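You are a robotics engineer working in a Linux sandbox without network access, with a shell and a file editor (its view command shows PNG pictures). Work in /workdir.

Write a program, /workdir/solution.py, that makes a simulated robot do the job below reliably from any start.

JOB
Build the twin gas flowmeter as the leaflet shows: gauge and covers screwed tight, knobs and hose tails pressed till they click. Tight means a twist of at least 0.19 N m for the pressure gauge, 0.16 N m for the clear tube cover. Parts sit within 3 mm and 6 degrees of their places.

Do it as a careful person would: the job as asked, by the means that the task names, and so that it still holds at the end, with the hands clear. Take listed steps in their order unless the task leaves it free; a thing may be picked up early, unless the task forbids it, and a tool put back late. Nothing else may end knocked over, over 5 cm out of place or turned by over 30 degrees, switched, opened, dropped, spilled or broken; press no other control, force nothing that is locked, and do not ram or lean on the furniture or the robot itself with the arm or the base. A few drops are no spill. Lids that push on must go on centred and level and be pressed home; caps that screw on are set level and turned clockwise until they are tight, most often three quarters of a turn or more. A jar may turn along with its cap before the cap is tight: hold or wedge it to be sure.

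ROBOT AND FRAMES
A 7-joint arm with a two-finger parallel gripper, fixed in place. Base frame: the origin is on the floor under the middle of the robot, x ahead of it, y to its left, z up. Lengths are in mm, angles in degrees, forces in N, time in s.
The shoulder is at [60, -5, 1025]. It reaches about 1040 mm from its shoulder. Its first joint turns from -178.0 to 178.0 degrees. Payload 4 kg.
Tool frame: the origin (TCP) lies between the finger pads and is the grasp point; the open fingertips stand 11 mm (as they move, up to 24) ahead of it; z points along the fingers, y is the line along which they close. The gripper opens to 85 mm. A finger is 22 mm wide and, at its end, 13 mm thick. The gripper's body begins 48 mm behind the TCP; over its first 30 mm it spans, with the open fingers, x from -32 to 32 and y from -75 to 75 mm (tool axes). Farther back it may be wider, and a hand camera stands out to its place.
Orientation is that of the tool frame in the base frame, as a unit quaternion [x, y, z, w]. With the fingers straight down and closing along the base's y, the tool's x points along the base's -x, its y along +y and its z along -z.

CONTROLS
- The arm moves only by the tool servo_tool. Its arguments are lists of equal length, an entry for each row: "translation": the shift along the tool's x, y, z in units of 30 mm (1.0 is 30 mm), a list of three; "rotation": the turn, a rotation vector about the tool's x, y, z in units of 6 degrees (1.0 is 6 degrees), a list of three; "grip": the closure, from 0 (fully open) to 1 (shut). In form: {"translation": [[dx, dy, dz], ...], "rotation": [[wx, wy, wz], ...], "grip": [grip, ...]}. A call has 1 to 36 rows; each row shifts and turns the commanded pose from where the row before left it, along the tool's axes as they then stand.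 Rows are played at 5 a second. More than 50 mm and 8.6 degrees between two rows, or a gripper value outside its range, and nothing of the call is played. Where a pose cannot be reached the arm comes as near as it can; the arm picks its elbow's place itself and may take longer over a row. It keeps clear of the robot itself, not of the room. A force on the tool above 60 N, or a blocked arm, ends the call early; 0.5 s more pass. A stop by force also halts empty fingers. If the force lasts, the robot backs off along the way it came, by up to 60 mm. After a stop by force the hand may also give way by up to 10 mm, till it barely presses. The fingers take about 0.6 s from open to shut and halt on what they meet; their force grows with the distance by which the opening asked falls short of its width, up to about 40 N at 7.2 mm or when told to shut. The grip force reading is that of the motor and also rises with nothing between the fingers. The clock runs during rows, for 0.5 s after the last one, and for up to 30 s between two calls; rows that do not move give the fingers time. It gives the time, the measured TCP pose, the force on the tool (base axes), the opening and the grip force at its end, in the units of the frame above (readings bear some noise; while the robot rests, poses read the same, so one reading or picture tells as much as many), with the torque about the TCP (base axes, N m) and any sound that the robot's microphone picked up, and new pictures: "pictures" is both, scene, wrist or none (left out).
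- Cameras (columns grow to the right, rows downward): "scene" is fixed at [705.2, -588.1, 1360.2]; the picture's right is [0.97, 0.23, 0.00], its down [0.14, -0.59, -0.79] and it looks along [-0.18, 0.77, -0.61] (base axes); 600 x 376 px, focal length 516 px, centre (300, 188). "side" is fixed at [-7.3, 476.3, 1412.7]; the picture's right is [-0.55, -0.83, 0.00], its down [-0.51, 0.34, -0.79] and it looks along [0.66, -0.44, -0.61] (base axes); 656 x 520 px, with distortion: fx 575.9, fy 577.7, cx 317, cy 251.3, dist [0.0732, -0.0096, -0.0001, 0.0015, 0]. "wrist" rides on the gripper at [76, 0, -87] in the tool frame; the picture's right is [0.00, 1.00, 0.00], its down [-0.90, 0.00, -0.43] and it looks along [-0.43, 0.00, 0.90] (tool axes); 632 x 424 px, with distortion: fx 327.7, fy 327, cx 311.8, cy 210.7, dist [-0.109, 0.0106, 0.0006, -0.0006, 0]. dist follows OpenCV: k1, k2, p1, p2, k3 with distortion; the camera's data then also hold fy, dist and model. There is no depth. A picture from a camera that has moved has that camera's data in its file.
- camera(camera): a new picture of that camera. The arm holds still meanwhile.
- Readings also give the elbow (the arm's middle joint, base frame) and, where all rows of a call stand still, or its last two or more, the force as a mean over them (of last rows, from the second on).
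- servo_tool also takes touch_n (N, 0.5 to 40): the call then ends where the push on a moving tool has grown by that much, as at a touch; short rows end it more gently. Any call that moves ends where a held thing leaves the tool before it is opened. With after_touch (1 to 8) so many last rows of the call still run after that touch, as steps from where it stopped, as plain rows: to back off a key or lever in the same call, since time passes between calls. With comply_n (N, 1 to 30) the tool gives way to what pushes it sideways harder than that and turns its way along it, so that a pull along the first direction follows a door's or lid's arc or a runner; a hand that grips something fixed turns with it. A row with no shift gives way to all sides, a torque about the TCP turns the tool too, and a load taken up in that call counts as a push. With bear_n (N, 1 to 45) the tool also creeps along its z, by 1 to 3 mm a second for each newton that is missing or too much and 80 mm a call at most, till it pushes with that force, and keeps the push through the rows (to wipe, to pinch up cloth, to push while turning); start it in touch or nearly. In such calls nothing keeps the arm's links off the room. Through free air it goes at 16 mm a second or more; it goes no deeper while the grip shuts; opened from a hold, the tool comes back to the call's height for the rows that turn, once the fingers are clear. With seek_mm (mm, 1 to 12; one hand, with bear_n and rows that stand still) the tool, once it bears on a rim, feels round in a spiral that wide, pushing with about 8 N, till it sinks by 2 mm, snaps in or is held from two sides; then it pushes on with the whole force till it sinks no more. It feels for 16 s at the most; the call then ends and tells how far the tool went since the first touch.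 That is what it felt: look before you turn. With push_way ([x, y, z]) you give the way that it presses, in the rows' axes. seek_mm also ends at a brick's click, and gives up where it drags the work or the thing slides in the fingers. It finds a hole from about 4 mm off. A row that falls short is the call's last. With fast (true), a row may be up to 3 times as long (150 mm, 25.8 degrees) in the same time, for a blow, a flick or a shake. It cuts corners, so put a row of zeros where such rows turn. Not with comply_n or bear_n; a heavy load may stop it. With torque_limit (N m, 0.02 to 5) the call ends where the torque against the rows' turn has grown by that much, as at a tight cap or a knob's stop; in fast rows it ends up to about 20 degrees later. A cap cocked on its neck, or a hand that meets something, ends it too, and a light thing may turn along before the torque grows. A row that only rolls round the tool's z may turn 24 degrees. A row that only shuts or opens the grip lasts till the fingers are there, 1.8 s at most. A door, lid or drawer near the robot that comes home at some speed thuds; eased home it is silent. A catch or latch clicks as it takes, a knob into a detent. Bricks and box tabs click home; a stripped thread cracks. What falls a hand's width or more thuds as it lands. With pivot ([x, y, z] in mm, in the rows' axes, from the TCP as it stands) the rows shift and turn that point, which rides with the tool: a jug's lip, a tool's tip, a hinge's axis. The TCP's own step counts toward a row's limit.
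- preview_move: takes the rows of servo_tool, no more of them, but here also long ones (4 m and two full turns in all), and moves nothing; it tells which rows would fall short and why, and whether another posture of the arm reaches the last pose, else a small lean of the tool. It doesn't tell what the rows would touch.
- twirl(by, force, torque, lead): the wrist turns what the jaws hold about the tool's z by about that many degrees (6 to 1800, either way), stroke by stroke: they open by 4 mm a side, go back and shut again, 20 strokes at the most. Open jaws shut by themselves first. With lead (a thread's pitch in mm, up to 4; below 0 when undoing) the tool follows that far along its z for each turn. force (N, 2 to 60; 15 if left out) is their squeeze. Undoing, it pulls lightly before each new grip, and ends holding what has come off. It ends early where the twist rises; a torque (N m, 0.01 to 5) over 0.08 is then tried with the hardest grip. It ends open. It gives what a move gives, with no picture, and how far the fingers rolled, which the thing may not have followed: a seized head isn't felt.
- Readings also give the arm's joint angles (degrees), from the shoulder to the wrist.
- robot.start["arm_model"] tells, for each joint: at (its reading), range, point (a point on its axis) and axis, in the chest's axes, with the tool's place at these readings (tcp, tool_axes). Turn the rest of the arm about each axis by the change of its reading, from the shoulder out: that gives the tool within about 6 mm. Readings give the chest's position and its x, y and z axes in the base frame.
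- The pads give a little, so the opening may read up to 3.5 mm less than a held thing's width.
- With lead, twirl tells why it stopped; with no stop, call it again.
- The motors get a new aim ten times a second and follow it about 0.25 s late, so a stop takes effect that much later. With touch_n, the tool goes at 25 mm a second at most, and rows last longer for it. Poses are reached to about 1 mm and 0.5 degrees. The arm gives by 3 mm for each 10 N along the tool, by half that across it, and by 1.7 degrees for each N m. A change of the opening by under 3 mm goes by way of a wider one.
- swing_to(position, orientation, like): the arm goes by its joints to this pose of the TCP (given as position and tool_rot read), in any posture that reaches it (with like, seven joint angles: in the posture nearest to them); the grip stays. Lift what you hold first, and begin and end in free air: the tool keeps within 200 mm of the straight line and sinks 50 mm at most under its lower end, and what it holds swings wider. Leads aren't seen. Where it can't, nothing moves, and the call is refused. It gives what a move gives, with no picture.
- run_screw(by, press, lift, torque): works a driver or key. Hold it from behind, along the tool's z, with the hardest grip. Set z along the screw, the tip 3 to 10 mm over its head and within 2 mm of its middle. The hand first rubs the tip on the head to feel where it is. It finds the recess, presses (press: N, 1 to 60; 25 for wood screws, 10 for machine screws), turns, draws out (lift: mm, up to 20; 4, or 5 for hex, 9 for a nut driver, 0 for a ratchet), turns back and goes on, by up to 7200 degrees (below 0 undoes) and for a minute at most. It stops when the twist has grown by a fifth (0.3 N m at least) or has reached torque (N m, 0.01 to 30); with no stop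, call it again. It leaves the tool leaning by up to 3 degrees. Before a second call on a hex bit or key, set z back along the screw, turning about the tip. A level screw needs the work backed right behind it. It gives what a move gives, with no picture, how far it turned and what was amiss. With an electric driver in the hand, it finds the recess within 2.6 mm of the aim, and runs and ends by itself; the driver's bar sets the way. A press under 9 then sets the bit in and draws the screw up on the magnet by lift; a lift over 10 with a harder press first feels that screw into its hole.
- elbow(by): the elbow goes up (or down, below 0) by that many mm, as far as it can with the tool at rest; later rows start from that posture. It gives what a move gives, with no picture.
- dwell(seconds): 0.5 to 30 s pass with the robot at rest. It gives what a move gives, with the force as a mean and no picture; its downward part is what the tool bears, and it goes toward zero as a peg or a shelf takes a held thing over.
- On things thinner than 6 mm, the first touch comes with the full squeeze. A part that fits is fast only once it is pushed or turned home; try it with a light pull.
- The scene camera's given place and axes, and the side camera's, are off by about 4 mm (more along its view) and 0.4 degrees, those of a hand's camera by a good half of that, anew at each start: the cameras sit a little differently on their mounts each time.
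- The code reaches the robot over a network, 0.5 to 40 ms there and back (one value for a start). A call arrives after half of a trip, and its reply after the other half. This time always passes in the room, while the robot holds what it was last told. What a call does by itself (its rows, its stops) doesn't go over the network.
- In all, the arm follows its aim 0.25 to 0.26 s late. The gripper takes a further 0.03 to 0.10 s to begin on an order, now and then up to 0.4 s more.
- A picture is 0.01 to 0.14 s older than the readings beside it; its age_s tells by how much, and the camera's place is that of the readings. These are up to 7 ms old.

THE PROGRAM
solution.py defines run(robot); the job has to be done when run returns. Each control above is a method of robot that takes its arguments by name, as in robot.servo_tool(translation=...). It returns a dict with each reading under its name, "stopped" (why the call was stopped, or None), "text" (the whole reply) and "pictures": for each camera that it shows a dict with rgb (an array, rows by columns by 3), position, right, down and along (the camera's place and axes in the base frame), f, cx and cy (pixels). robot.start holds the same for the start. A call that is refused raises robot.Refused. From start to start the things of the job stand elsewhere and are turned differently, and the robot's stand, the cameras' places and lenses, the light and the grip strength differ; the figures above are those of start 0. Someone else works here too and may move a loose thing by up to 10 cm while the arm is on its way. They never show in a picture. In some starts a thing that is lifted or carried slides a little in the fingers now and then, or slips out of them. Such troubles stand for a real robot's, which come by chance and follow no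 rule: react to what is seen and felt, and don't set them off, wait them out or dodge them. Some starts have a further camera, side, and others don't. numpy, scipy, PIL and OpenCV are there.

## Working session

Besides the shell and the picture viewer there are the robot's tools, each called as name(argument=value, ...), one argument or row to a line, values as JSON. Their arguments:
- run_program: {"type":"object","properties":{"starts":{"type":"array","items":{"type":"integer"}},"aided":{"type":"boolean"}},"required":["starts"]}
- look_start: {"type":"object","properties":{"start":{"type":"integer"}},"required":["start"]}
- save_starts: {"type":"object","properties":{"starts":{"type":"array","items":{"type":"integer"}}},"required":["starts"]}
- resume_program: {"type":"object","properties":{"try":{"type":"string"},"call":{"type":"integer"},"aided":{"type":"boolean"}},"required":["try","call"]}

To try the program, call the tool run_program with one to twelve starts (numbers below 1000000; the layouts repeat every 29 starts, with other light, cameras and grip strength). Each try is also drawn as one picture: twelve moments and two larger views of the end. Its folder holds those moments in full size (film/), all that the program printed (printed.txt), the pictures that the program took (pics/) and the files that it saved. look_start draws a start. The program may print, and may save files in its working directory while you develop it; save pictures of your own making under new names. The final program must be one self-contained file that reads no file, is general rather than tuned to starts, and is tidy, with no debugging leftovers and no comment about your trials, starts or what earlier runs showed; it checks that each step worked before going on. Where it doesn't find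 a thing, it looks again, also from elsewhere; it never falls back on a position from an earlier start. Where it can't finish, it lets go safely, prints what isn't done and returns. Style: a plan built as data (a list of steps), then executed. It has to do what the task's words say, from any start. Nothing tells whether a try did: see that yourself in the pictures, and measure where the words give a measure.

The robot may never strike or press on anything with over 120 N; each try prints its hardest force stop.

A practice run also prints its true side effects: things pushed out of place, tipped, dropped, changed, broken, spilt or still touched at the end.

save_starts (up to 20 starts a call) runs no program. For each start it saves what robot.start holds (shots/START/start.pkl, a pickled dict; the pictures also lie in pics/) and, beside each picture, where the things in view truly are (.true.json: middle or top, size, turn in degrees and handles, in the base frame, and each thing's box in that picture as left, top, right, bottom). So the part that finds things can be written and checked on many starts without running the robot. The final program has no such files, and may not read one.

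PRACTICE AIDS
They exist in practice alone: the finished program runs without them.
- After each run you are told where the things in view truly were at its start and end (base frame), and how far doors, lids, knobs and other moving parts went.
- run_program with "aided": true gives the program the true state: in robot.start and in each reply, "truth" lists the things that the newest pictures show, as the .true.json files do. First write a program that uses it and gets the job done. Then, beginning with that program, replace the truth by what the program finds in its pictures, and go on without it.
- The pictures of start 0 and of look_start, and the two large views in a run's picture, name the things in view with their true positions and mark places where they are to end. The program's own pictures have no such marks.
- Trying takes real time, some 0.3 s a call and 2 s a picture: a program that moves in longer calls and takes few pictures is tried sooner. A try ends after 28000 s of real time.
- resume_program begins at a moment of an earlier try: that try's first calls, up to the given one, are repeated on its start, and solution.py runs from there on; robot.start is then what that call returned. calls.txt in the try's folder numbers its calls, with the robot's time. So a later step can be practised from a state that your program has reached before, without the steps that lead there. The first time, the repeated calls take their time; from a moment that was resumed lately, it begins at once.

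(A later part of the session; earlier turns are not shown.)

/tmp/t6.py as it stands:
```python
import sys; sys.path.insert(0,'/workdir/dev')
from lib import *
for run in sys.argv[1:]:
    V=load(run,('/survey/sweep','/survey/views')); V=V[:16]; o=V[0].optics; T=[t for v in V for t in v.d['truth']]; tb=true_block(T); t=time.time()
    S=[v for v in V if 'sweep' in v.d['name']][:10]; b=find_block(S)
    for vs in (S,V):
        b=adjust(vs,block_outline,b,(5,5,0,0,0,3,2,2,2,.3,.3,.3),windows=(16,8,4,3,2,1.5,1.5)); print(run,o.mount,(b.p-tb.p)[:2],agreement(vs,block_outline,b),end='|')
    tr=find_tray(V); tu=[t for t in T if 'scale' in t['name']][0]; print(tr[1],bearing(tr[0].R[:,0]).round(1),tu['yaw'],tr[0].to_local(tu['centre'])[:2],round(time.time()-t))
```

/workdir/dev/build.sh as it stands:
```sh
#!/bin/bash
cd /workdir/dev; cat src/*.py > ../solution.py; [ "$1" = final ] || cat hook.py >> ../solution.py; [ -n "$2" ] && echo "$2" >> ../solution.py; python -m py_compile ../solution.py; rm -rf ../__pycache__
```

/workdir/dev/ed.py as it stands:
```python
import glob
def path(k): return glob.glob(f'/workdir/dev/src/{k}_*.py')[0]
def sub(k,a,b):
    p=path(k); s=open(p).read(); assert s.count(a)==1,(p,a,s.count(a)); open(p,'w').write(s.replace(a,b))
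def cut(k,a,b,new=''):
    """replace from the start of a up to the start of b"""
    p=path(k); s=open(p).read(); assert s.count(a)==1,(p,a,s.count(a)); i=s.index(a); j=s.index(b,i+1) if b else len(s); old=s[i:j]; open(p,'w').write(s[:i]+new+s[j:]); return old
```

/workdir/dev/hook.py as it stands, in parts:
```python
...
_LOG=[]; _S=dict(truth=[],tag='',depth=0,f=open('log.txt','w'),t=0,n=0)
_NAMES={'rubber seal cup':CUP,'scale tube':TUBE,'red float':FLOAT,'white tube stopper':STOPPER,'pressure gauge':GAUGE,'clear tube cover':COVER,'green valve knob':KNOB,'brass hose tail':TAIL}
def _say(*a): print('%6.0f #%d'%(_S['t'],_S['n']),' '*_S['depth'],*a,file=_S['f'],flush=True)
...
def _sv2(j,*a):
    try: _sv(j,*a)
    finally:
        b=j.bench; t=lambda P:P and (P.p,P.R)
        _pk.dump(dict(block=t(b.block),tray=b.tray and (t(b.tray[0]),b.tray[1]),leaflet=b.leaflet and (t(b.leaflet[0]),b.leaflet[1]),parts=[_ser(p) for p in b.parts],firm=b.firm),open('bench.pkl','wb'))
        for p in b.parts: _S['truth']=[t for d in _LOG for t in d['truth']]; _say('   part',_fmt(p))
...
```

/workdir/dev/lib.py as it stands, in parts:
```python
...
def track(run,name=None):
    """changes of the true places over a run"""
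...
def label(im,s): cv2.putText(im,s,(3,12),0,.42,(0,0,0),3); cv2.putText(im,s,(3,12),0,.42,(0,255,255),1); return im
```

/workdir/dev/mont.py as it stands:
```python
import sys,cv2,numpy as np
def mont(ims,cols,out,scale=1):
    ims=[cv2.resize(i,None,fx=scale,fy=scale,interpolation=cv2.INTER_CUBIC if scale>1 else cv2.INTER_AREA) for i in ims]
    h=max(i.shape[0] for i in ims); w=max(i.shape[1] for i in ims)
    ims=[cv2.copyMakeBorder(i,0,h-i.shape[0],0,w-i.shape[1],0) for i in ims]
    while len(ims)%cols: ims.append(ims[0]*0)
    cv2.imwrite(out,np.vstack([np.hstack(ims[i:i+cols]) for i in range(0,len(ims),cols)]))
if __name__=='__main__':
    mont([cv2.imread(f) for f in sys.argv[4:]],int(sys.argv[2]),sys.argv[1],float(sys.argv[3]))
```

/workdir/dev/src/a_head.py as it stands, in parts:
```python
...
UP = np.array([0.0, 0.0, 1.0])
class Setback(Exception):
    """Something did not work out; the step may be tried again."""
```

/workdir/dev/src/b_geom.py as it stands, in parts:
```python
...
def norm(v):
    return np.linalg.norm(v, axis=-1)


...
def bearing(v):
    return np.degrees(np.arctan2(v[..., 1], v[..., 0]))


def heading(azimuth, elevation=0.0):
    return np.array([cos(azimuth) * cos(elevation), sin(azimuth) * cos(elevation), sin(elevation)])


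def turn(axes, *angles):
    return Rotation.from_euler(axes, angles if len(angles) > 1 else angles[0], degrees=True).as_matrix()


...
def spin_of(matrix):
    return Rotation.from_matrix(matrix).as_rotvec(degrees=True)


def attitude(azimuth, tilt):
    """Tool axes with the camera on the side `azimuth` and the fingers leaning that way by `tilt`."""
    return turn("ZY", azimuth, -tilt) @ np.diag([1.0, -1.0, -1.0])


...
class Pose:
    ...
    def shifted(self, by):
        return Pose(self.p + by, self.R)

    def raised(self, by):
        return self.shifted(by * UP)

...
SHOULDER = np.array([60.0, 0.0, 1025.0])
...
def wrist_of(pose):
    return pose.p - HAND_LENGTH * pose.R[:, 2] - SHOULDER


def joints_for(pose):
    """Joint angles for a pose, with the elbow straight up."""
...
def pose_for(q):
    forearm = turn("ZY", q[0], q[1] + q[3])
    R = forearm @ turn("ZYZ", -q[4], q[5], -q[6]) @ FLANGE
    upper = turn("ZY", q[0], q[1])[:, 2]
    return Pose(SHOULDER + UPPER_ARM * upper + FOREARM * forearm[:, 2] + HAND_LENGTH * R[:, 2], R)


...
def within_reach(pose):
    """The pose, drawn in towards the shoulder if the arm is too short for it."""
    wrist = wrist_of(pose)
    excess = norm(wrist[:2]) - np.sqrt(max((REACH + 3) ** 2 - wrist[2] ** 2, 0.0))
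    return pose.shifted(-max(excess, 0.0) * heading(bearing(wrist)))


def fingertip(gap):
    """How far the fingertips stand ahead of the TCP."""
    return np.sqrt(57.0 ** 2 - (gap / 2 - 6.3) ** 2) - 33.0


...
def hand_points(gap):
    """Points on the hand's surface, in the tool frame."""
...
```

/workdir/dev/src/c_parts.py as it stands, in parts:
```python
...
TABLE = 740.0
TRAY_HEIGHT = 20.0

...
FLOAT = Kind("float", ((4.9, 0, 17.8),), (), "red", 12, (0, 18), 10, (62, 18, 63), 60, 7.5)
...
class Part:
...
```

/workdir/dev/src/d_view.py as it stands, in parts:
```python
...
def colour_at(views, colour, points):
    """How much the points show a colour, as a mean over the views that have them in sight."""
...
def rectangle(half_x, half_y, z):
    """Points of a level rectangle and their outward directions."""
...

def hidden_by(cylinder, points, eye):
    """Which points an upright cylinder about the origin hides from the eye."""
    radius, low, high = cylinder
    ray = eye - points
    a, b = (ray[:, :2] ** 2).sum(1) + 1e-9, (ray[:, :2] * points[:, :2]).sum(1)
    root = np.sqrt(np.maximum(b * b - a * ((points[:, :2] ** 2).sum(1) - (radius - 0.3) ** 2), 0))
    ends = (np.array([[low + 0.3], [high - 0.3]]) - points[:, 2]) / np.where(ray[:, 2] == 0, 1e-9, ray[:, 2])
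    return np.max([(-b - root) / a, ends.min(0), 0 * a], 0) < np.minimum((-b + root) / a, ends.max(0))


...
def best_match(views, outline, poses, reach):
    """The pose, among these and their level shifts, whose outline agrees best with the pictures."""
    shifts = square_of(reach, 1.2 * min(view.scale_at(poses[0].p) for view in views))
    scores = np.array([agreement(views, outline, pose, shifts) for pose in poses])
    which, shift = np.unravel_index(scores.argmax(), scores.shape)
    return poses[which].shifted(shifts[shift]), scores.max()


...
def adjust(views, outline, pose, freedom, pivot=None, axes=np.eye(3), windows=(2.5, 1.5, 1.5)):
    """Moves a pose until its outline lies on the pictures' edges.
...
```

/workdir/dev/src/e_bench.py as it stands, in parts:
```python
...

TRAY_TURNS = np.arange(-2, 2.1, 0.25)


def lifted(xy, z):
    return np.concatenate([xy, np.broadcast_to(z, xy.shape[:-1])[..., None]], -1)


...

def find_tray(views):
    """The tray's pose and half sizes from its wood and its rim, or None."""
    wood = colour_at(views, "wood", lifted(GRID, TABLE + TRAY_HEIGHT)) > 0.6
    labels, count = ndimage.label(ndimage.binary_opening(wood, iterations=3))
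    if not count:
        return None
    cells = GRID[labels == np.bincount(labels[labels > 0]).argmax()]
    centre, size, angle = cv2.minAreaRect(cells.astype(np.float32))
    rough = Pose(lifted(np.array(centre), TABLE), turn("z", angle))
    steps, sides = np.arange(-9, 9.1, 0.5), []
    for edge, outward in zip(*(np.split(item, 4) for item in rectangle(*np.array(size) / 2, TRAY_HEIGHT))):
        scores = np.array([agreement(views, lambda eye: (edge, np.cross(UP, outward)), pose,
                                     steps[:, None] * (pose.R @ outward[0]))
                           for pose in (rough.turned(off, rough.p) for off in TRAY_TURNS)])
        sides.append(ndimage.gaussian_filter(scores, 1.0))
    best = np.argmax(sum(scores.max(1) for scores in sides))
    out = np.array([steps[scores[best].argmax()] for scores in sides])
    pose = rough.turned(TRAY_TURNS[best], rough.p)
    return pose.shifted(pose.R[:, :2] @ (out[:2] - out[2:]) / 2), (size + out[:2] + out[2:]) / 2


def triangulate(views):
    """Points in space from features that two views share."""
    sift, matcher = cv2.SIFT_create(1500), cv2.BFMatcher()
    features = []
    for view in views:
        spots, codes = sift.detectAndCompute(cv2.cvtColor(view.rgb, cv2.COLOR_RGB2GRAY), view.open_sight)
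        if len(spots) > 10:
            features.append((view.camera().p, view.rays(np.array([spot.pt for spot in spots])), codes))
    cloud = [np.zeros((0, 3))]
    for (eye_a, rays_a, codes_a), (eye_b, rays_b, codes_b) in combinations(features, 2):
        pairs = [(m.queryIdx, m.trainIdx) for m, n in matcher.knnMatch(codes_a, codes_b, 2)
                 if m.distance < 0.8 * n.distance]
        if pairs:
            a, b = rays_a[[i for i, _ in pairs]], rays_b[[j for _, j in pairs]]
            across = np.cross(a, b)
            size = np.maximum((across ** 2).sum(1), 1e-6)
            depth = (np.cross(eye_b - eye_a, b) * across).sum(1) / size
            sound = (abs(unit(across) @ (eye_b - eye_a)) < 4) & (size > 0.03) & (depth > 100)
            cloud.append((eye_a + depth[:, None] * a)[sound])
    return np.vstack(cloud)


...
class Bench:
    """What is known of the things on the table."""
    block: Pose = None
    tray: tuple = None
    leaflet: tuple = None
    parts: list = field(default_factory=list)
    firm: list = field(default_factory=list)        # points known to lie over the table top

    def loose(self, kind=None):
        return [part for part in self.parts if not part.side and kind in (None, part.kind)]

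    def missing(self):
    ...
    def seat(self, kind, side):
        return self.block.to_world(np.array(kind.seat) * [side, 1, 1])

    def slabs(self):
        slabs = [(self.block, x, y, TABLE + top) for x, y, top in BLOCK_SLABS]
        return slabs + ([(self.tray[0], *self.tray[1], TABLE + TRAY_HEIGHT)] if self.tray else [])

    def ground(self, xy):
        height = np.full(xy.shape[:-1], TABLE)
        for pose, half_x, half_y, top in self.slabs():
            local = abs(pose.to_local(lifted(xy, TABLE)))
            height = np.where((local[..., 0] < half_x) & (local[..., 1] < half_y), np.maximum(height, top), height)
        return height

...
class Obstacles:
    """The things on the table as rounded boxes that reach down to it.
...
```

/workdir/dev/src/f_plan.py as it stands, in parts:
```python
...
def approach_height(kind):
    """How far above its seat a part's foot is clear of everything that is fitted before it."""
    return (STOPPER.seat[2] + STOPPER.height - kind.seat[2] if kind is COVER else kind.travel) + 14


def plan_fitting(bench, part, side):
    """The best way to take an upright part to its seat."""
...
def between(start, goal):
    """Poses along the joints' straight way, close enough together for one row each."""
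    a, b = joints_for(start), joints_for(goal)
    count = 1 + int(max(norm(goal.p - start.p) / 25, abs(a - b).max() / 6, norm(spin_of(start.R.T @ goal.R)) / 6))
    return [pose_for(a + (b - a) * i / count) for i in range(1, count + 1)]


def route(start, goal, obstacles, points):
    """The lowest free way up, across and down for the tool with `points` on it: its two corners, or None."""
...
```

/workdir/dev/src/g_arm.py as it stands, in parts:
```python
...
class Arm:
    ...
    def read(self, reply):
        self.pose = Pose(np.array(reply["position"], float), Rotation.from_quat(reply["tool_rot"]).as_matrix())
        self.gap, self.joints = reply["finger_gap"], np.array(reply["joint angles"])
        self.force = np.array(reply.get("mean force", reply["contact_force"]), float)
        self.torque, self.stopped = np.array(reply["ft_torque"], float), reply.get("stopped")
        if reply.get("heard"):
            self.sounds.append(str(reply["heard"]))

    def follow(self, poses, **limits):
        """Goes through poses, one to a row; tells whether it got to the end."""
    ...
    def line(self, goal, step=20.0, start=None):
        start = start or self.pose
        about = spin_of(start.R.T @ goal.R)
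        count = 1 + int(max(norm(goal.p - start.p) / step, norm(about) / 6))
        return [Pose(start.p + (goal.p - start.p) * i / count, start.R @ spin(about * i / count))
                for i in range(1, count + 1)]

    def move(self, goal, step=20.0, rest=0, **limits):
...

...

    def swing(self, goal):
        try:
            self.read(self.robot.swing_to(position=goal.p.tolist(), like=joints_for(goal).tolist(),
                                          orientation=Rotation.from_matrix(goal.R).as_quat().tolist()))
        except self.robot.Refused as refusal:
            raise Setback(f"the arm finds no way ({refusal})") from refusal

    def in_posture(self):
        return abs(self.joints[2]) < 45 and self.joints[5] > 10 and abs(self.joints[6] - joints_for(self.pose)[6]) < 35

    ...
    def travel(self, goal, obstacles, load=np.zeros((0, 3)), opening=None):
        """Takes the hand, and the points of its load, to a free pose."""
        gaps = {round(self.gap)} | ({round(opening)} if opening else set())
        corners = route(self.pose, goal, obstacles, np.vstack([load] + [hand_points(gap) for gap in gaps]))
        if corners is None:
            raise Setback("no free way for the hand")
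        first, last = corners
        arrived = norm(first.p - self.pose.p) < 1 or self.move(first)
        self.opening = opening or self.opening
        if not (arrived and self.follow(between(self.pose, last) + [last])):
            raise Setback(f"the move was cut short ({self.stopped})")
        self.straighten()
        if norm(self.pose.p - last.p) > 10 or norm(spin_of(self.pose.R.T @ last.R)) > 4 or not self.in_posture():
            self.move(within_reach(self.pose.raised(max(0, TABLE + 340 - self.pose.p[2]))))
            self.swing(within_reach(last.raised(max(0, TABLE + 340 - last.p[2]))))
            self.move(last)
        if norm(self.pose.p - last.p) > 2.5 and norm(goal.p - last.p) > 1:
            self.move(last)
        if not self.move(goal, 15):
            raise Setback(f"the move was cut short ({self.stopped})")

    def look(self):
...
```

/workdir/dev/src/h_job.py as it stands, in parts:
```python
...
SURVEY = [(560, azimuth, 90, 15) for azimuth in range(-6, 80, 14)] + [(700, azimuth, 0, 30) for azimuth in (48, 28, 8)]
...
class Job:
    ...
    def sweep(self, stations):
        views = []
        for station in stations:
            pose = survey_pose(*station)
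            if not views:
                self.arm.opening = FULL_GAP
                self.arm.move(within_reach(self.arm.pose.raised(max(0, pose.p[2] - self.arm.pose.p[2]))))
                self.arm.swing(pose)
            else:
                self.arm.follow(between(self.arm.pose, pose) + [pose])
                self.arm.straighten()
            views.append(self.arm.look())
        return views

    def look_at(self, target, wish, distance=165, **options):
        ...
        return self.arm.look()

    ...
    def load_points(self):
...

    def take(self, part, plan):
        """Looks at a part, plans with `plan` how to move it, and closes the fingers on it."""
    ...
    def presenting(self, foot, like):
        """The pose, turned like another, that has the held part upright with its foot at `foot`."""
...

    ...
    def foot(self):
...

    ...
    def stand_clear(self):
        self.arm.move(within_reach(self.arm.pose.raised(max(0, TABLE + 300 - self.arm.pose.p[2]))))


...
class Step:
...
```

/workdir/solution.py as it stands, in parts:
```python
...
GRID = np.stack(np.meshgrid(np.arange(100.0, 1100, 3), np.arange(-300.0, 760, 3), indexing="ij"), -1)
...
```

```bash
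cd /workdir; python - <<'E'
import sys; sys.path.insert(0,'dev')
from ed import *
cut('e','def find_tray','def triangulate','''def find_tray(views):
    """The tray's pose from its wood and its rim, or None."""
    wood = colour_at(views, "wood", lifted(GRID, TABLE + TRAY_HEIGHT)) > 0.6
    labels, count = ndimage.label(ndimage.binary_opening(wood, iterations=3))
    if not count:
        return None
    cells = GRID[labels == np.bincount(labels[labels > 0]).argmax()]
    centre, _, angle = cv2.minAreaRect(cells.astype(np.float32))
    guesses = [Pose(lifted(np.array(centre), TABLE), turn("z", angle + side + off))
               for side in (0, 90) for off in range(-3, 4)]
    pose, score = best_match(views, tray_outline, guesses, 14)
    return adjust(views, tray_outline, pose, (5, 5, 0, 0, 0, 3)) if score > 0.3 else None


''')
sub('e','\nTRAY_TURNS = np.arange(-2, 2.1, 0.25)\n','')
sub('c','TRAY_HEIGHT = 20.0','TRAY_HALVES, TRAY_HEIGHT = (130.0, 135.0), 20.0')
sub('d','def hidden_by','''def tray_outline(_eye):
    points, outward = rectangle(*TRAY_HALVES, TRAY_HEIGHT)
    return points, np.cross(UP, outward)


def hidden_by''')
sub('e','    tray: tuple = None','    tray: Pose = None')
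sub('e','[(self.tray[0], *self.tray[1], TABLE + TRAY_HEIGHT)]','[(self.tray, *TRAY_HALVES, TABLE + TRAY_HEIGHT)]')
cut('g','''        if norm(self.pose.p - last.p) > 10''','''        if norm(self.pose.p - last.p) > 2.5''','''        if norm(self.pose.p - last.p) > 10 or norm(spin_of(self.pose.R.T @ last.R)) > 4 or not self.in_posture():
            self.swing(last)
''')
cut('g','    def swing','    def in_posture','''    def rise(self):
        self.move(aloft(self.pose))

    def swing(self, goal):
        """Goes to a pose by way of free air, and gets the arm into its usual posture there."""
        self.rise()
        for drawn_in in (0, 40, 90):
            over = aloft(goal).shifted(-drawn_in * heading(bearing(wrist_of(goal))))
            try:
                self.read(self.robot.swing_to(position=over.p.tolist(), like=joints_for(over).tolist(),
                                              orientation=Rotation.from_matrix(over.R).as_quat().tolist()))
            except self.robot.Refused:
                self.follow(between(self.pose, aloft(pose_for(joints_for(self.pose) * [1, 1, 1, 1, 0.5, 1, 0.5]))))
                continue
            self.follow(self.line(aloft(goal)) + self.line(goal, start=aloft(goal)))
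            return
        raise Setback("the arm finds no way")

''')
sub('b','def fingertip','''def aloft(pose):
    """The pose, raised above everything on the table."""
    return within_reach(pose.raised(max(0.0, TABLE + 330 - pose.p[2])))


def fingertip''')
sub('h','''                self.arm.move(within_reach(self.arm.pose.raised(max(0, pose.p[2] - self.arm.pose.p[2]))))
''','')
sub('h','''        self.arm.move(within_reach(self.arm.pose.raised(max(0, TABLE + 300 - self.arm.pose.p[2]))))''','''        self.arm.rise()''')
E
sed -i 's/tray=b.tray and (t(b.tray\[0\]),b.tray\[1\])/tray=t(b.tray)/' dev/hook.py
sed -i 's/print(tr\[1\],bearing(tr\[0\].R\[:,0\]).round(1),tu\[.yaw.\],tr\[0\].to_local/print(agreement(V,tray_outline,tr),bearing(tr.R[:,0]).round(1),tu["yaw"],tr.to_local/' /tmp/t6.py; python /tmp/t6.py 012_start0 013_start{5,9,25} | cut -d'|' -f3
cat > dev/drop_hook.py <<'E'
def _drops(j,*a):
    arm,b=j.arm,j.bench; rng=np.random.default_rng(int(b.block.p[0]*10)); P=[p for p in b.parts if p.upright and p.kind is not FLOAT]
    P=[P[i] for i in rng.permutation(len(P))][:_ND]; seen=[]
    for part in P:
        try:
            if part not in b.parts: continue
            tr=j.take(part,lambda:plan_fitting(b,part,1))
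            if not tr: continue
            goal=j.presenting(b.seat(part.kind,1)+approach_height(part.kind)*UP,tr.place)
            first,last=route(arm.pose,goal,Obstacles(b),np.vstack([j.load_points(),hand_points(round(arm.gap))]))
            arm.move(first); W=between(arm.pose,last); k=int(rng.uniform(0,.75)*len(W))
            if k: arm.follow(W[:k])
            arm.opening=60 if part.kind.width>30 else 40; h=j.foot(); j.held=None
            arm.follow(W[k:k+2]); arm.follow([arm.pose]*8); arm.look(); _say('DROP',part.kind.name,h.round())
            arm.move(arm.pose.raised(40)); 
        except Setback as e: j.held=None; arm.rise()
    _S['tag']='/after'; V=j.sweep(SURVEY); T={(t['name'],tuple(np.round(np.array(t['centre'])/4))):t for d in _LOG[-len(V):] for t in d['truth'] if t['name'] in _NAMES}
    F=[]
    for t in T.values():
        c=np.array(t['centre']); k=_NAMES[t['name']]
        if not any(p.kind is k and norm(p.middle-c)<5 for p in b.parts+F):
            _say('FELL',k.name,c,'tilt',t['tilt'],'yaw',t['yaw'],'ground',b.ground(c[:2]))
            if c[2]>700:
                r=k.radius if t['tilt']<20 or t['tilt']>160 else max(k.radius,k.height/2); F.append(Part(k,Pose(c-k.height/2*UP,np.eye(3))))
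    b.parts+=F
    for p in F:
        try:
            _S['tag']='/fallen%d'%F.index(p); wish=attitude(bearing(p.middle-SHOULDER),15)
            v=j.look_at(p.middle,wish,subject=p,distance=175+p.kind.height/2); j.look_at(p.middle,wish,subject=p,unlike=v.tool,distance=175+p.kind.height/2); j.look_at(p.middle,attitude(bearing(p.middle-SHOULDER)+90,0),subject=p,distance=175+p.kind.height/2)
        except Setback as e: arm.rise()
_ND=8
PLAN=[PLAN[0],Step('drops',_drops)]
E
dev/build.sh dev "$(cat dev/drop_hook.py)"
```

```text
[0.89] 39.1 -51.0 [94.05 32.17] 8
[0.88] 45.0 -45.0 [94.12 32.25] 6
[0.88] 42.5 -47.0 [95.03 31.94] 5
[0.88] 42.0 -48.0 [94.77 30.99] 5
```

run_program(
  starts=[1,2,3,8,10,11],
  aided=true,
)

```text
start 1: the program ran to its end; ended at 570 s after 343 calls; force stops 0; side effects: fm stop1 on the floor; picture: runs/014_start1/film.png
truly, at the start (base frame, mm): gas block middle [815.0, 25.0, 768.0], turned -149.0 degrees; rubber seal cup middle [460.0, 344.0, 769.0], turned 61.0 degrees; scale tube middle [609.0, 450.0, 784.0], turned -49.0 degrees; red float middle [320.0, 311.0, 749.0], turned -161.0 degrees; white tube stopper middle [465.0, 216.0, 750.0], turned 144.0 degrees; rubber seal cup middle [473.0, 396.0, 769.0], turned -117.0 degrees; scale tube middle [652.0, 402.0, 784.0], turned -49.0 degrees; red float middle [450.0, 495.0, 749.0], turned -72.0 degrees; white tube stopper middle [649.0, 103.0, 750.0], turned -126.0 degrees; pressure gauge middle [490.0, 302.0, 776.0], turned -49.0 degrees; clear tube cover middle [622.0, 328.0, 811.0], turned 142.0 degrees; green valve knob middle [415.0, 378.0, 769.0], turned -49.0 degrees; brass hose tail middle [495.0, 164.0, 760.0], turned -141.0 degrees; clear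 tube cover middle [540.0, 387.0, 811.0], turned 29.0 degrees; green valve knob middle [530.0, 238.0, 769.0], turned 153.0 degrees; brass hose tail middle [363.0, 456.0, 760.0], turned -143.0 degrees
truly, at the end (base frame, mm): gas block middle [815.0, 25.0, 768.0], turned -149.0 degrees; rubber seal cup middle [511.0, 339.0, 771.0], turned -29.0 degrees; scale tube middle [609.0, 450.0, 784.0], turned -49.0 degrees; red float middle [320.0, 311.0, 749.0], turned -161.0 degrees; white tube stopper middle [562.0, 45.0, 750.0], turned 76.0 degrees; rubber seal cup middle [578.0, 181.0, 751.0], turned 168.0 degrees; scale tube middle [698.0, 171.0, 748.0], turned -98.0 degrees; red float middle [450.0, 495.0, 749.0], turned -72.0 degrees; white tube stopper middle [571.0, -453.0, 11.0], turned 127.0 degrees; pressure gauge middle [561.0, 271.0, 776.0], turned -69.0 degrees; clear tube cover middle [689.0, 217.0, 766.0], turned -154.0 degrees; green valve knob middle [415.0, 378.0, 769.0], turned -49.0 degrees; brass hose tail middle [713.0, 85.0, 747.0], turned -101.0 degrees; clear tube cover middle [755.0, 243.0, 759.0], turned -98.0 degrees; green valve knob middle [530.0, 238.0, 769.0], turned 153.0 degrees; brass hose tail middle [363.0, 456.0, 760.0], turned -143.0 degrees

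start 2: the program ran to its end; ended at 543 s after 361 calls; force stops 0; side effects: none; picture: runs/014_start2/film.png
truly, at the start (base frame, mm): gas block middle [595.0, 153.0, 768.0], turned -131.0 degrees; rubber seal cup middle [404.0, 433.0, 770.0], turned 161.0 degrees; scale tube middle [538.0, 474.0, 784.0], turned -44.0 degrees; red float middle [352.0, 279.0, 749.0], turned -28.0 degrees; white tube stopper middle [267.0, 374.0, 750.0], turned -12.0 degrees; rubber seal cup middle [608.0, 324.0, 769.0], turned 52.0 degrees; scale tube middle [584.0, 429.0, 784.0], turned -44.0 degrees; red float middle [704.0, 347.0, 749.0], turned 63.0 degrees; white tube stopper middle [507.0, 575.0, 750.0], turned 106.0 degrees; pressure gauge middle [431.0, 317.0, 776.0], turned -44.0 degrees; clear tube cover middle [467.0, 478.0, 811.0], turned 14.0 degrees; green valve knob middle [562.0, 290.0, 769.0], turned 119.0 degrees; brass hose tail middle [272.0, 300.0, 760.0], turned 163.0 degrees; clear tube cover middle [631.0, 379.0, 811.0], turned -44.0 degrees; green valve knob middle [462.0, 266.0, 769.0], turned 84.0 degrees; brass hose tail middle [727.0, 107.0, 760.0], turned 155.0 degrees
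truly, at the end (base frame, mm): gas block middle [595.0, 153.0, 768.0], turned -131.0 degrees; rubber seal cup middle [530.0, 240.0, 769.0], turned 129.0 degrees; scale tube middle [587.0, 344.0, 800.0], turned -54.0 degrees; red float middle [352.0, 279.0, 749.0], turned -28.0 degrees; white tube stopper middle [357.0, 341.0, 770.0], turned -29.0 degrees; rubber seal cup middle [608.0, 324.0, 769.0], turned 52.0 degrees; scale tube middle [584.0, 429.0, 784.0], turned -44.0 degrees; red float middle [704.0, 347.0, 749.0], turned 63.0 degrees; white tube stopper middle [580.0, 569.0, 751.0], turned 138.0 degrees; pressure gauge middle [507.0, 270.0, 776.0], turned 7.0 degrees; clear tube cover middle [467.0, 478.0, 811.0], turned 14.0 degrees; green valve knob middle [562.0, 227.0, 751.0], turned -131.0 degrees; brass hose tail middle [272.0, 300.0, 760.0], turned 163.0 degrees; clear tube cover middle [631.0, 379.0, 811.0], turned -44.0 degrees; green valve knob middle [492.0, 236.0, 769.0], turned 80.0 degrees; brass hose tail middle [593.0, 76.0, 761.0], turned 142.0 degrees

start 3: the program ran to its end; ended at 698 s after 377 calls; force stops 0; side effects: fm cover0 on the floor; picture: runs/014_start3/film.png
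truly, at the start (base frame, mm): gas block middle [745.0, 166.0, 768.0], turned -41.0 degrees; rubber seal cup middle [519.0, 301.0, 769.0], turned 152.0 degrees; scale tube middle [551.0, 484.0, 784.0], turned -45.0 degrees; red float middle [621.0, 495.0, 749.0], turned -56.0 degrees; white tube stopper middle [429.0, 260.0, 750.0], turned -167.0 degrees; rubber seal cup middle [528.0, 365.0, 769.0], turned 54.0 degrees; scale tube middle [597.0, 439.0, 784.0], turned -45.0 degrees; red float middle [632.0, 291.0, 749.0], turned 57.0 degrees; white tube stopper middle [585.0, 175.0, 750.0], turned -126.0 degrees; pressure gauge middle [442.0, 329.0, 776.0], turned -45.0 degrees; clear tube cover middle [473.0, 482.0, 811.0], turned -83.0 degrees; green valve knob middle [397.0, 446.0, 769.0], turned 133.0 degrees; brass hose tail middle [598.0, 107.0, 760.0], turned 8.0 degrees; clear tube cover middle [615.0, 372.0, 811.0], turned 180.0 degrees; green valve knob middle [448.0, 422.0, 769.0], turned 19.0 degrees; brass hose tail middle [722.0, 373.0, 760.0], turned 161.0 degrees
truly, at the end (base frame, mm): gas block middle [745.0, 166.0, 768.0], turned -41.0 degrees; rubber seal cup middle [522.0, 269.0, 769.0], turned 144.0 degrees; scale tube middle [677.0, 338.0, 768.0], turned -150.0 degrees; red float middle [621.0, 495.0, 749.0], turned -56.0 degrees; white tube stopper middle [427.0, 255.0, 750.0], turned -176.0 degrees; rubber seal cup middle [539.0, 330.0, 769.0], turned 47.0 degrees; scale tube middle [617.0, 390.0, 784.0], turned -42.0 degrees; red float middle [640.0, 275.0, 749.0], turned 76.0 degrees; white tube stopper middle [152.0, 45.0, 56.0], turned 65.0 degrees; pressure gauge middle [449.0, 306.0, 776.0], turned -53.0 degrees; clear tube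 cover middle [-47.0, 712.0, 19.0], turned 21.0 degrees; green valve knob middle [420.0, 428.0, 769.0], turned 125.0 degrees; brass hose tail middle [670.0, 75.0, 747.0], turned -49.0 degrees; clear tube cover middle [584.0, 381.0, 779.0], turned -141.0 degrees; green valve knob middle [468.0, 397.0, 769.0], turned 11.0 degrees; brass hose tail middle [722.0, 373.0, 760.0], turned 161.0 degrees

start 8: the program ran to its end; ended at 178 s after 106 calls; force stops 0; side effects: none; picture: runs/014_start8/film.png
truly, at the start (base frame, mm): gas block middle [650.0, 44.0, 768.0], turned -122.0 degrees; rubber seal cup middle [363.0, 451.0, 769.0], turned 25.0 degrees; scale tube middle [453.0, 446.0, 784.0], turned -48.0 degrees; red float middle [462.0, 188.0, 749.0], turned 126.0 degrees; white tube stopper middle [251.0, 479.0, 750.0], turned 68.0 degrees; rubber seal cup middle [400.0, 254.0, 769.0], turned -29.0 degrees; scale tube middle [496.0, 399.0, 784.0], turned -48.0 degrees; red float middle [644.0, 227.0, 749.0], turned -7.0 degrees; white tube stopper middle [582.0, 442.0, 750.0], turned -164.0 degrees; pressure gauge middle [336.0, 297.0, 776.0], turned -48.0 degrees; clear tube cover middle [405.0, 495.0, 811.0], turned -48.0 degrees; green valve knob middle [272.0, 404.0, 769.0], turned -73.0 degrees; brass hose tail middle [206.0, 312.0, 760.0], turned 147.0 degrees; clear tube cover middle [492.0, 306.0, 811.0], turned 150.0 degrees; green valve knob middle [313.0, 374.0, 769.0], turned -138.0 degrees; brass hose tail middle [727.0, 248.0, 760.0], turned 123.0 degrees
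truly, at the end (base frame, mm): gas block middle [650.0, 44.0, 768.0], turned -122.0 degrees; rubber seal cup middle [363.0, 451.0, 769.0], turned 25.0 degrees; scale tube middle [453.0, 446.0, 784.0], turned -48.0 degrees; red float middle [462.0, 188.0, 749.0], turned 126.0 degrees; white tube stopper middle [251.0, 479.0, 750.0], turned 68.0 degrees; rubber seal cup middle [400.0, 254.0, 769.0], turned -29.0 degrees; scale tube middle [496.0, 399.0, 784.0], turned -48.0 degrees; red float middle [644.0, 227.0, 749.0], turned -7.0 degrees; white tube stopper middle [582.0, 442.0, 750.0], turned -164.0 degrees; pressure gauge middle [336.0, 297.0, 776.0], turned -48.0 degrees; clear tube cover middle [405.0, 495.0, 811.0], turned -48.0 degrees; green valve knob middle [272.0, 404.0, 769.0], turned -73.0 degrees; brass hose tail middle [206.0, 312.0, 760.0], turned 147.0 degrees; clear tube cover middle [553.0, 225.0, 759.0], turned -136.0 degrees; green valve knob middle [313.0, 374.0, 769.0], turned -138.0 degrees; brass hose tail middle [727.0, 248.0, 760.0], turned 123.0 degrees
ow
    self.read(self.robot.servo_tool(
              ~~~~~~~~~~~~~~~~~~~~~^
        translation=[(a.to_local(b.p) / 30).tolist() for a, b in rows],
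        ^^^^^^^^^^^^^^^^^^^^^^^^^^^^^^^^^^^^^^^^^^^^^^^^^^^^^^^^^^^^^^^
        rotation=[(spin_of(a.R.T @ b.R) / 6).tolist() for a, b in rows],
        ^^^^^^^^^^^^^^^^^^^^^^^^^^^^^^^^^^^^^^^^^^^^^^^^^^^^^^^^^^^^^^^^
        grip=[float(np.clip(1 - self.opening / FULL_GAP, 0, 1))] * len(rows), **limits))
        ^^^^^^^^^^^^^^^^^^^^^^^^^^^^^^^^^^^^^^^^^^^^^^^^^^^^^^^^^^^^^^^^^^^^^^^^^^^^^^^
  File "solution.py", line 1509, in f
    o=getattr(s.r,n)(**k); _S['n']+=1; _S['t']=o.get('t',_S['t'])
    return self._answer()
           ~~~~~~~~~~~~^^
Refused: row 1 steps farther than a row can; nothing moved

start 10: the program ran to its end; ended at 480 s after 325 calls; force stops 0; side effects: none; picture: runs/014_start10/film.png
truly, at the start (base frame, mm): gas block middle [742.0, 99.0, 768.0], turned -132.0 degrees; rubber seal cup middle [641.0, 330.0, 769.0], turned -25.0 degrees; scale tube middle [538.0, 415.0, 784.0], turned -41.0 degrees; red float middle [560.0, 175.0, 749.0], turned -42.0 degrees; white tube stopper middle [723.0, 238.0, 750.0], turned 40.0 degrees; rubber seal cup middle [410.0, 331.0, 769.0], turned 110.0 degrees; scale tube middle [586.0, 373.0, 784.0], turned -41.0 degrees; red float middle [298.0, 298.0, 749.0], turned -53.0 degrees; white tube stopper middle [645.0, 154.0, 750.0], turned 45.0 degrees; pressure gauge middle [439.0, 253.0, 776.0], turned -41.0 degrees; clear tube cover middle [418.0, 402.0, 811.0], turned 118.0 degrees; green valve knob middle [466.0, 201.0, 769.0], turned 58.0 degrees; brass hose tail middle [490.0, 80.0, 760.0], turned 164.0 degrees; clear tube cover middle [511.0, 253.0, 811.0], turned -44.0 degrees; green valve knob middle [575.0, 250.0, 769.0], turned -126.0 degrees; brass hose tail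 middle [569.0, 524.0, 760.0], turned -103.0 degrees
truly, at the end (base frame, mm): gas block middle [742.0, 99.0, 768.0], turned -132.0 degrees; rubber seal cup middle [641.0, 330.0, 769.0], turned -36.0 degrees; scale tube middle [538.0, 415.0, 784.0], turned -41.0 degrees; red float middle [558.0, 177.0, 749.0], turned -47.0 degrees; white tube stopper middle [652.0, 255.0, 749.0], turned 72.0 degrees; rubber seal cup middle [413.0, 333.0, 769.0], turned 95.0 degrees; scale tube middle [586.0, 373.0, 784.0], turned -41.0 degrees; red float middle [298.0, 298.0, 749.0], turned -53.0 degrees; white tube stopper middle [622.0, 203.0, 750.0], turned -26.0 degrees; pressure gauge middle [593.0, 84.0, 756.0], turned -103.0 degrees; clear tube cover middle [613.0, 263.0, 811.0], turned 97.0 degrees; green valve knob middle [466.0, 201.0, 769.0], turned 58.0 degrees; brass hose tail middle [490.0, 80.0, 760.0], turned 164.0 degrees; clear tube cover middle [511.0, 253.0, 811.0], turned -44.0 degrees; green valve knob middle [597.0, 209.0, 751.0], turned 139.0 degrees; brass hose tail middle [696.0, 267.0, 747.0], turned 135.0 degrees

start 11: the program ran to its end; ended at 579 s after 351 calls; force stops 0; side effects: none; picture: runs/014_start11/film.png
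truly, at the start (base frame, mm): gas block middle [660.0, 61.0, 768.0], turned 9.0 degrees; rubber seal cup middle [302.0, 360.0, 769.0], turned 122.0 degrees; scale tube middle [453.0, 461.0, 784.0], turned -45.0 degrees; red float middle [508.0, 256.0, 749.0], turned 58.0 degrees; white tube stopper middle [445.0, 539.0, 750.0], turned 5.0 degrees; rubber seal cup middle [339.0, 388.0, 769.0], turned -61.0 degrees; scale tube middle [499.0, 416.0, 784.0], turned -45.0 degrees; red float middle [349.0, 583.0, 749.0], turned -98.0 degrees; white tube stopper middle [658.0, 294.0, 750.0], turned -10.0 degrees; pressure gauge middle [345.0, 305.0, 776.0], turned -45.0 degrees; clear tube cover middle [361.0, 482.0, 811.0], turned 56.0 degrees; green valve knob middle [420.0, 426.0, 769.0], turned 149.0 degrees; brass hose tail middle [227.0, 280.0, 760.0], turned 81.0 degrees; clear tube cover middle [525.0, 341.0, 811.0], turned -145.0 degrees; green valve knob middle [415.0, 294.0, 769.0], turned 109.0 degrees; brass hose tail middle [744.0, 259.0, 760.0], turned -34.0 degrees
truly, at the end (base frame, mm): gas block middle [660.0, 61.0, 768.0], turned 9.0 degrees; rubber seal cup middle [405.0, 355.0, 769.0], turned 116.0 degrees; scale tube middle [453.0, 461.0, 784.0], turned -45.0 degrees; red float middle [508.0, 258.0, 749.0], turned 61.0 degrees; white tube stopper middle [477.0, 518.0, 750.0], turned 91.0 degrees; rubber seal cup middle [437.0, 313.0, 769.0], turned -60.0 degrees; scale tube middle [499.0, 416.0, 784.0], turned -45.0 degrees; red float middle [349.0, 583.0, 749.0], turned -98.0 degrees; white tube stopper middle [694.0, 238.0, 751.0], turned 44.0 degrees; pressure gauge middle [558.0, 216.0, 757.0], turned -93.0 degrees; clear tube cover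 middle [361.0, 482.0, 811.0], turned 56.0 degrees; green valve knob middle [420.0, 426.0, 769.0], turned 149.0 degrees; brass hose tail middle [525.0, 237.0, 747.0], turned -28.0 degrees; clear tube cover middle [544.0, 281.0, 772.0], turned 67.0 degrees; green valve knob middle [498.0, 232.0, 751.0], turned 45.0 degrees; brass hose tail middle [744.0, 259.0, 760.0], turned -34.0 degrees
```

```bash
cd /workdir; for r in runs/014*; do echo $r; dev/lg $(basename $r) 'FELL|SETBACK|Trace|calibr' | cut -d' ' -f4- | cut -c1-100; done
```

```text
runs/014_start1
calibrate  mount [-0.43 -1.6 -1.64 0.11 0.43 0.16] err [0.63 -0.64]
calibrate  mount [1.76 1.56 -2.98 -0.06 -0.02 0.21] err [0.26 -0.7] (3s)
FELL seal cup [511. 339. 771.] tilt 90 yaw -29.0 ground 760.0
FELL stopper [562. 45. 750.] tilt 180 yaw 76.0 ground 740.0
FELL seal cup [578. 181. 751.] tilt 90 yaw 168.0 ground 740.0
FELL scale tube [698. 171. 748.] tilt 90 yaw -98.0 ground 740.0
FELL stopper [571. -453. 11.] tilt 90 yaw 127.0 ground 740.0
FELL pressure gauge [561. 271. 776.] tilt 0 yaw -69.0 ground 760.0
FELL tube cover [689. 217. 766.] tilt 82 yaw -154.0 ground 740.0
FELL hose tail [713. 85. 747.] tilt 90 yaw -101.0 ground 740.0
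FELL tube cover [755. 243. 759.] tilt 91 yaw -98.0 ground 740.0
runs/014_start10
calibrate  mount [1.76 -0.21 1.48 -0. 0.13 -0.2] err [0.14 -0.27] (1s)
calibrate  mount [2.98 0.18 0.49 -0.07 0.08 -0.16] err [0.37 -0.49] (2s)
FELL seal cup [641. 330. 769.] tilt 0 yaw -36.0 ground 760.0
FELL stopper [652. 255. 749.] tilt 53 yaw 72.0 ground 740.0
FELL seal cup [413. 333. 769.] tilt 0 yaw 95.0 ground 760.0
FELL stopper [622. 203. 750.] tilt 180 yaw -26.0 ground 740.0
FELL pressure gauge [593. 84. 756.] tilt 180 yaw -103.0 ground 740.0
FELL tube cover [613. 263. 811.] tilt 0 yaw 97.0 ground 760.0
FELL valve knob [597. 209. 751.] tilt 90 yaw 139.0 ground 740.0
FELL hose tail [696. 267. 747.] tilt 90 yaw 135.0 ground 740.0
runs/014_start11
calibrate  mount [0.99 0.56 -1.26 0.21 0.13 0.08] err [0.54 -1.12] (1s)
calibrate  mount [2.23 0.98 -2.1 0.15 0.01 0.12] err [0.09 -0.79] (2s)
FELL seal cup [405. 355. 769.] tilt 0 yaw 116.0 ground 760.0
FELL stopper [477. 518. 750.] tilt 180 yaw 91.0 ground 740.0
FELL seal cup [440. 369. 770.] tilt 0 yaw -68.0 ground 760.0
FELL stopper [694. 238. 751.] tilt 90 yaw 44.0 ground 740.0
FELL pressure gauge [558. 216. 757.] tilt 49 yaw -93.0 ground 740.0
FELL hose tail [525. 237. 747.] tilt 90 yaw -28.0 ground 740.0
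FELL tube cover [544. 281. 772.] tilt 75 yaw 67.0 ground 740.0
FELL valve knob [498. 232. 751.] tilt 90 yaw 45.0 ground 740.0
runs/014_start2
calibrate  mount [-0.49 1.55 -0.62 -0.22 -0.08 -0.19] err [-0.19 0.46]
calibrate  mount [-0.86 1.51 -2.19 -0.17 -0.06 -0.16] err [-0.2 -0.29] (2s)
FELL seal cup [530. 240. 769.] tilt 0 yaw 129.0 ground 760.0
FELL scale tube [587. 344. 800.] tilt 0 yaw -54.0 ground 760.0
FELL stopper [357. 341. 770.] tilt 0 yaw -29.0 ground 760.0
FELL stopper [580. 569. 751.] tilt 90 yaw 138.0 ground 740.0
FELL pressure gauge [507. 270. 776.] tilt 0 yaw 7.0 ground 760.0
FELL valve knob [562. 227. 751.] tilt 90 yaw -131.0 ground 740.0
FELL valve knob [492. 236. 769.] tilt 0 yaw 80.0 ground 760.0
FELL hose tail [593. 76. 761.] tilt 90 yaw 142.0 ground 751.2
runs/014_start3
calibrate  mount [-3.03 -0.87 4.26 -0.62 0.1 -0.1] err [0.55 -0.56] (1s)
calibrate  mount [-3.55 0.94 2.07 -0.49 -0.21 -0.23] err [0.03 -0.12] (3s)
sight SETBACK the pressure gauge is no longer where it was
take SETBACK the pressure gauge is no longer where it was
sight SETBACK the valve knob is no longer where it was
take SETBACK the valve knob is no longer where it was
sight SETBACK the tube cover is no longer where it was
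take SETBACK the tube cover is no longer where it was
take SETBACK the fingers met something beside the stopper
sight SETBACK the tube cover is no longer where it was
take SETBACK the tube cover is no longer where it was
FELL seal cup [522. 269. 769.] tilt 0 yaw 144.0 ground 760.0
FELL scale tube [677. 338. 768.] tilt 90 yaw -150.0 ground 740.0
FELL seal cup [539. 330. 769.] tilt 0 yaw 47.0 ground 760.0
FELL scale tube [617. 390. 784.] tilt 6 yaw -42.0 ground 760.0
FELL float [640. 275. 749.] tilt 0 yaw 76.0 ground 740.0
FELL stopper [152. 45. 56.] tilt 90 yaw 65.0 ground 740.0
FELL pressure gauge [449. 306. 776.] tilt 0 yaw -53.0 ground 760.0
FELL tube cover [-47. 712. 19.] tilt 91 yaw 21.0 ground 740.0
FELL valve knob [420. 428. 769.] tilt 0 yaw 125.0 ground 760.0
FELL hose tail [670. 75. 747.] tilt 90 yaw -49.0 ground 740.0
FELL tube cover [584. 381. 779.] tilt 91 yaw -141.0 ground 760.0
FELL valve knob [468. 397. 769.] tilt 0 yaw 11.0 ground 760.0
runs/014_start8
calibrate  mount [-1.56 -1.17 3.33 -0.19 0.01 -0.13] err [0.66 0.45] (1s)
calibrate  mount [-2.15 0.29 1.75 -0.05 -0.19 -0.17] err [0.51 0.22] (2s)
Traceback (most recent call last):
```

```bash
cd /workdir; dev/lg 014_start3 'DROP|SETBACK|STOP|take' 140 | head -14; python - <<'E'
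import sys; sys.path.insert(0,'/workdir/dev')
from lib import *
for o in track('014_start3')[15:45]: print('  ',*o)
E
```

```text
 334 #163 sight SETBACK the pressure gauge is no longer where it was
 334 #163 take SETBACK the pressure gauge is no longer where it was
 342 #167 sight SETBACK the valve knob is no longer where it was
 342 #167 take SETBACK the valve knob is no longer where it was
 350 #171 sight SETBACK the tube cover is no longer where it was
 350 #171 take SETBACK the tube cover is no longer where it was
 378 #187 take <stopper [585.5 175.5 740.] err [0.5 0.5 -8.2] tilt 1> => T(P[585.1 175.9 775.5] az-42 t20 -> P[800.1 135.2 890.5] az10 t20 o
 384 #192 DROP stopper [655. 170. 805.]
 399 #201 tcp [425.5 253.8 785.1] az245 F [0.0, 0.6, 0.9] Tz -0.01 gap 34.3 q [21 -9 56 -144] STOP 4
 399 #201 take SETBACK the fingers met something beside the stopper
 423 #216 take <hose tail [598.4 106.3 740.] err [0.4 -0.7 -8.5] tilt 0> => T(P[599.6 108.1 788.6] az56 t10 -> P[779.2 96.4 829.6] az8 t10 o
 429 #221 DROP hose tail [698. 107. 794.]
 447 #235 take <scale tube [578.2 445.3 744.] err [0.2 0.3 -23.] tilt 1> => T(P[577.4 444.9 826.4] az26 t20 -> P[799.8 135.2 865.4] az10 t20
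 452 #240 DROP scale tube [648. 381. 778.]
   79 ['find_missing', 'study'] rubber seal cup [522.0, 269.0, 769.0] 0 144.0 [616. 496. 820.]
   79 ['find_missing', 'study'] scale tube [578.0, 445.0, 784.0] 0 -68.0 [616. 496. 820.]
   79 ['find_missing', 'study'] white tube stopper [427.0, 255.0, 750.0] 0 -176.0 [616. 496. 820.]
   79 ['find_missing', 'study'] rubber seal cup [539.0, 330.0, 769.0] 0 47.0 [616. 496. 820.]
   79 ['find_missing', 'study'] scale tube [618.0, 394.0, 784.0] 0 -44.0 [616. 496. 820.]
   79 ['find_missing', 'study'] red float [640.0, 275.0, 749.0] 0 76.0 [616. 496. 820.]
   79 ['find_missing', 'study'] pressure gauge [449.0, 306.0, 776.0] 0 -53.0 [616. 496. 820.]
   79 ['find_missing', 'study'] clear tube cover [500.0, 453.0, 811.0] 0 -91.0 [616. 496. 820.]
   79 ['find_missing', 'study'] green valve knob [420.0, 428.0, 769.0] 0 125.0 [616. 496. 820.]
   79 ['find_missing', 'study'] clear tube cover [627.0, 326.0, 811.0] 0 173.0 [616. 496. 820.]
   79 ['find_missing', 'study'] green valve knob [468.0, 397.0, 769.0] 0 11.0 [616. 496. 820.]
   105 ['find_missing', 'study'] clear tube cover [508.0, 455.0, 814.0] 9 -91.0 [558. 465. 871.]
   110 ['find_missing', 'study'] clear tube cover [-57.0, 736.0, 44.0] 83 22.0 [534. 476. 852.]
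   114 ['find_missing', 'study'] clear tube cover [-47.0, 712.0, 19.0] 91 21.0 [556. 464. 853.]
   187 ['take', 'check_hold'] white tube stopper [585.0, 175.0, 758.0] 1 -126.0 [585. 175. 783.]
   192 [''] white tube stopper [152.0, 45.0, 56.0] 90 65.0 [683. 168. 849.]
   216 ['take', 'check_hold'] brass hose tail [598.0, 107.0, 769.0] 0 8.0 [599. 109. 797.]
   221 [''] brass hose tail [670.0, 75.0, 747.0] 90 -49.0 [735. 103. 847.]
   225 ['take', 'sight'] clear tube cover [584.0, 381.0, 779.0] 91 -141.0 [555. 410. 852.]
   235 ['take', 'check_hold'] scale tube [578.0, 445.0, 807.0] 1 -68.0 [578. 445. 850.]
   240 [''] scale tube [677.0, 338.0, 768.0] 90 -150.0 [681. 347. 867.]
   240 [''] scale tube [617.0, 390.0, 784.0] 6 -42.0 [681. 347. 867.]
```

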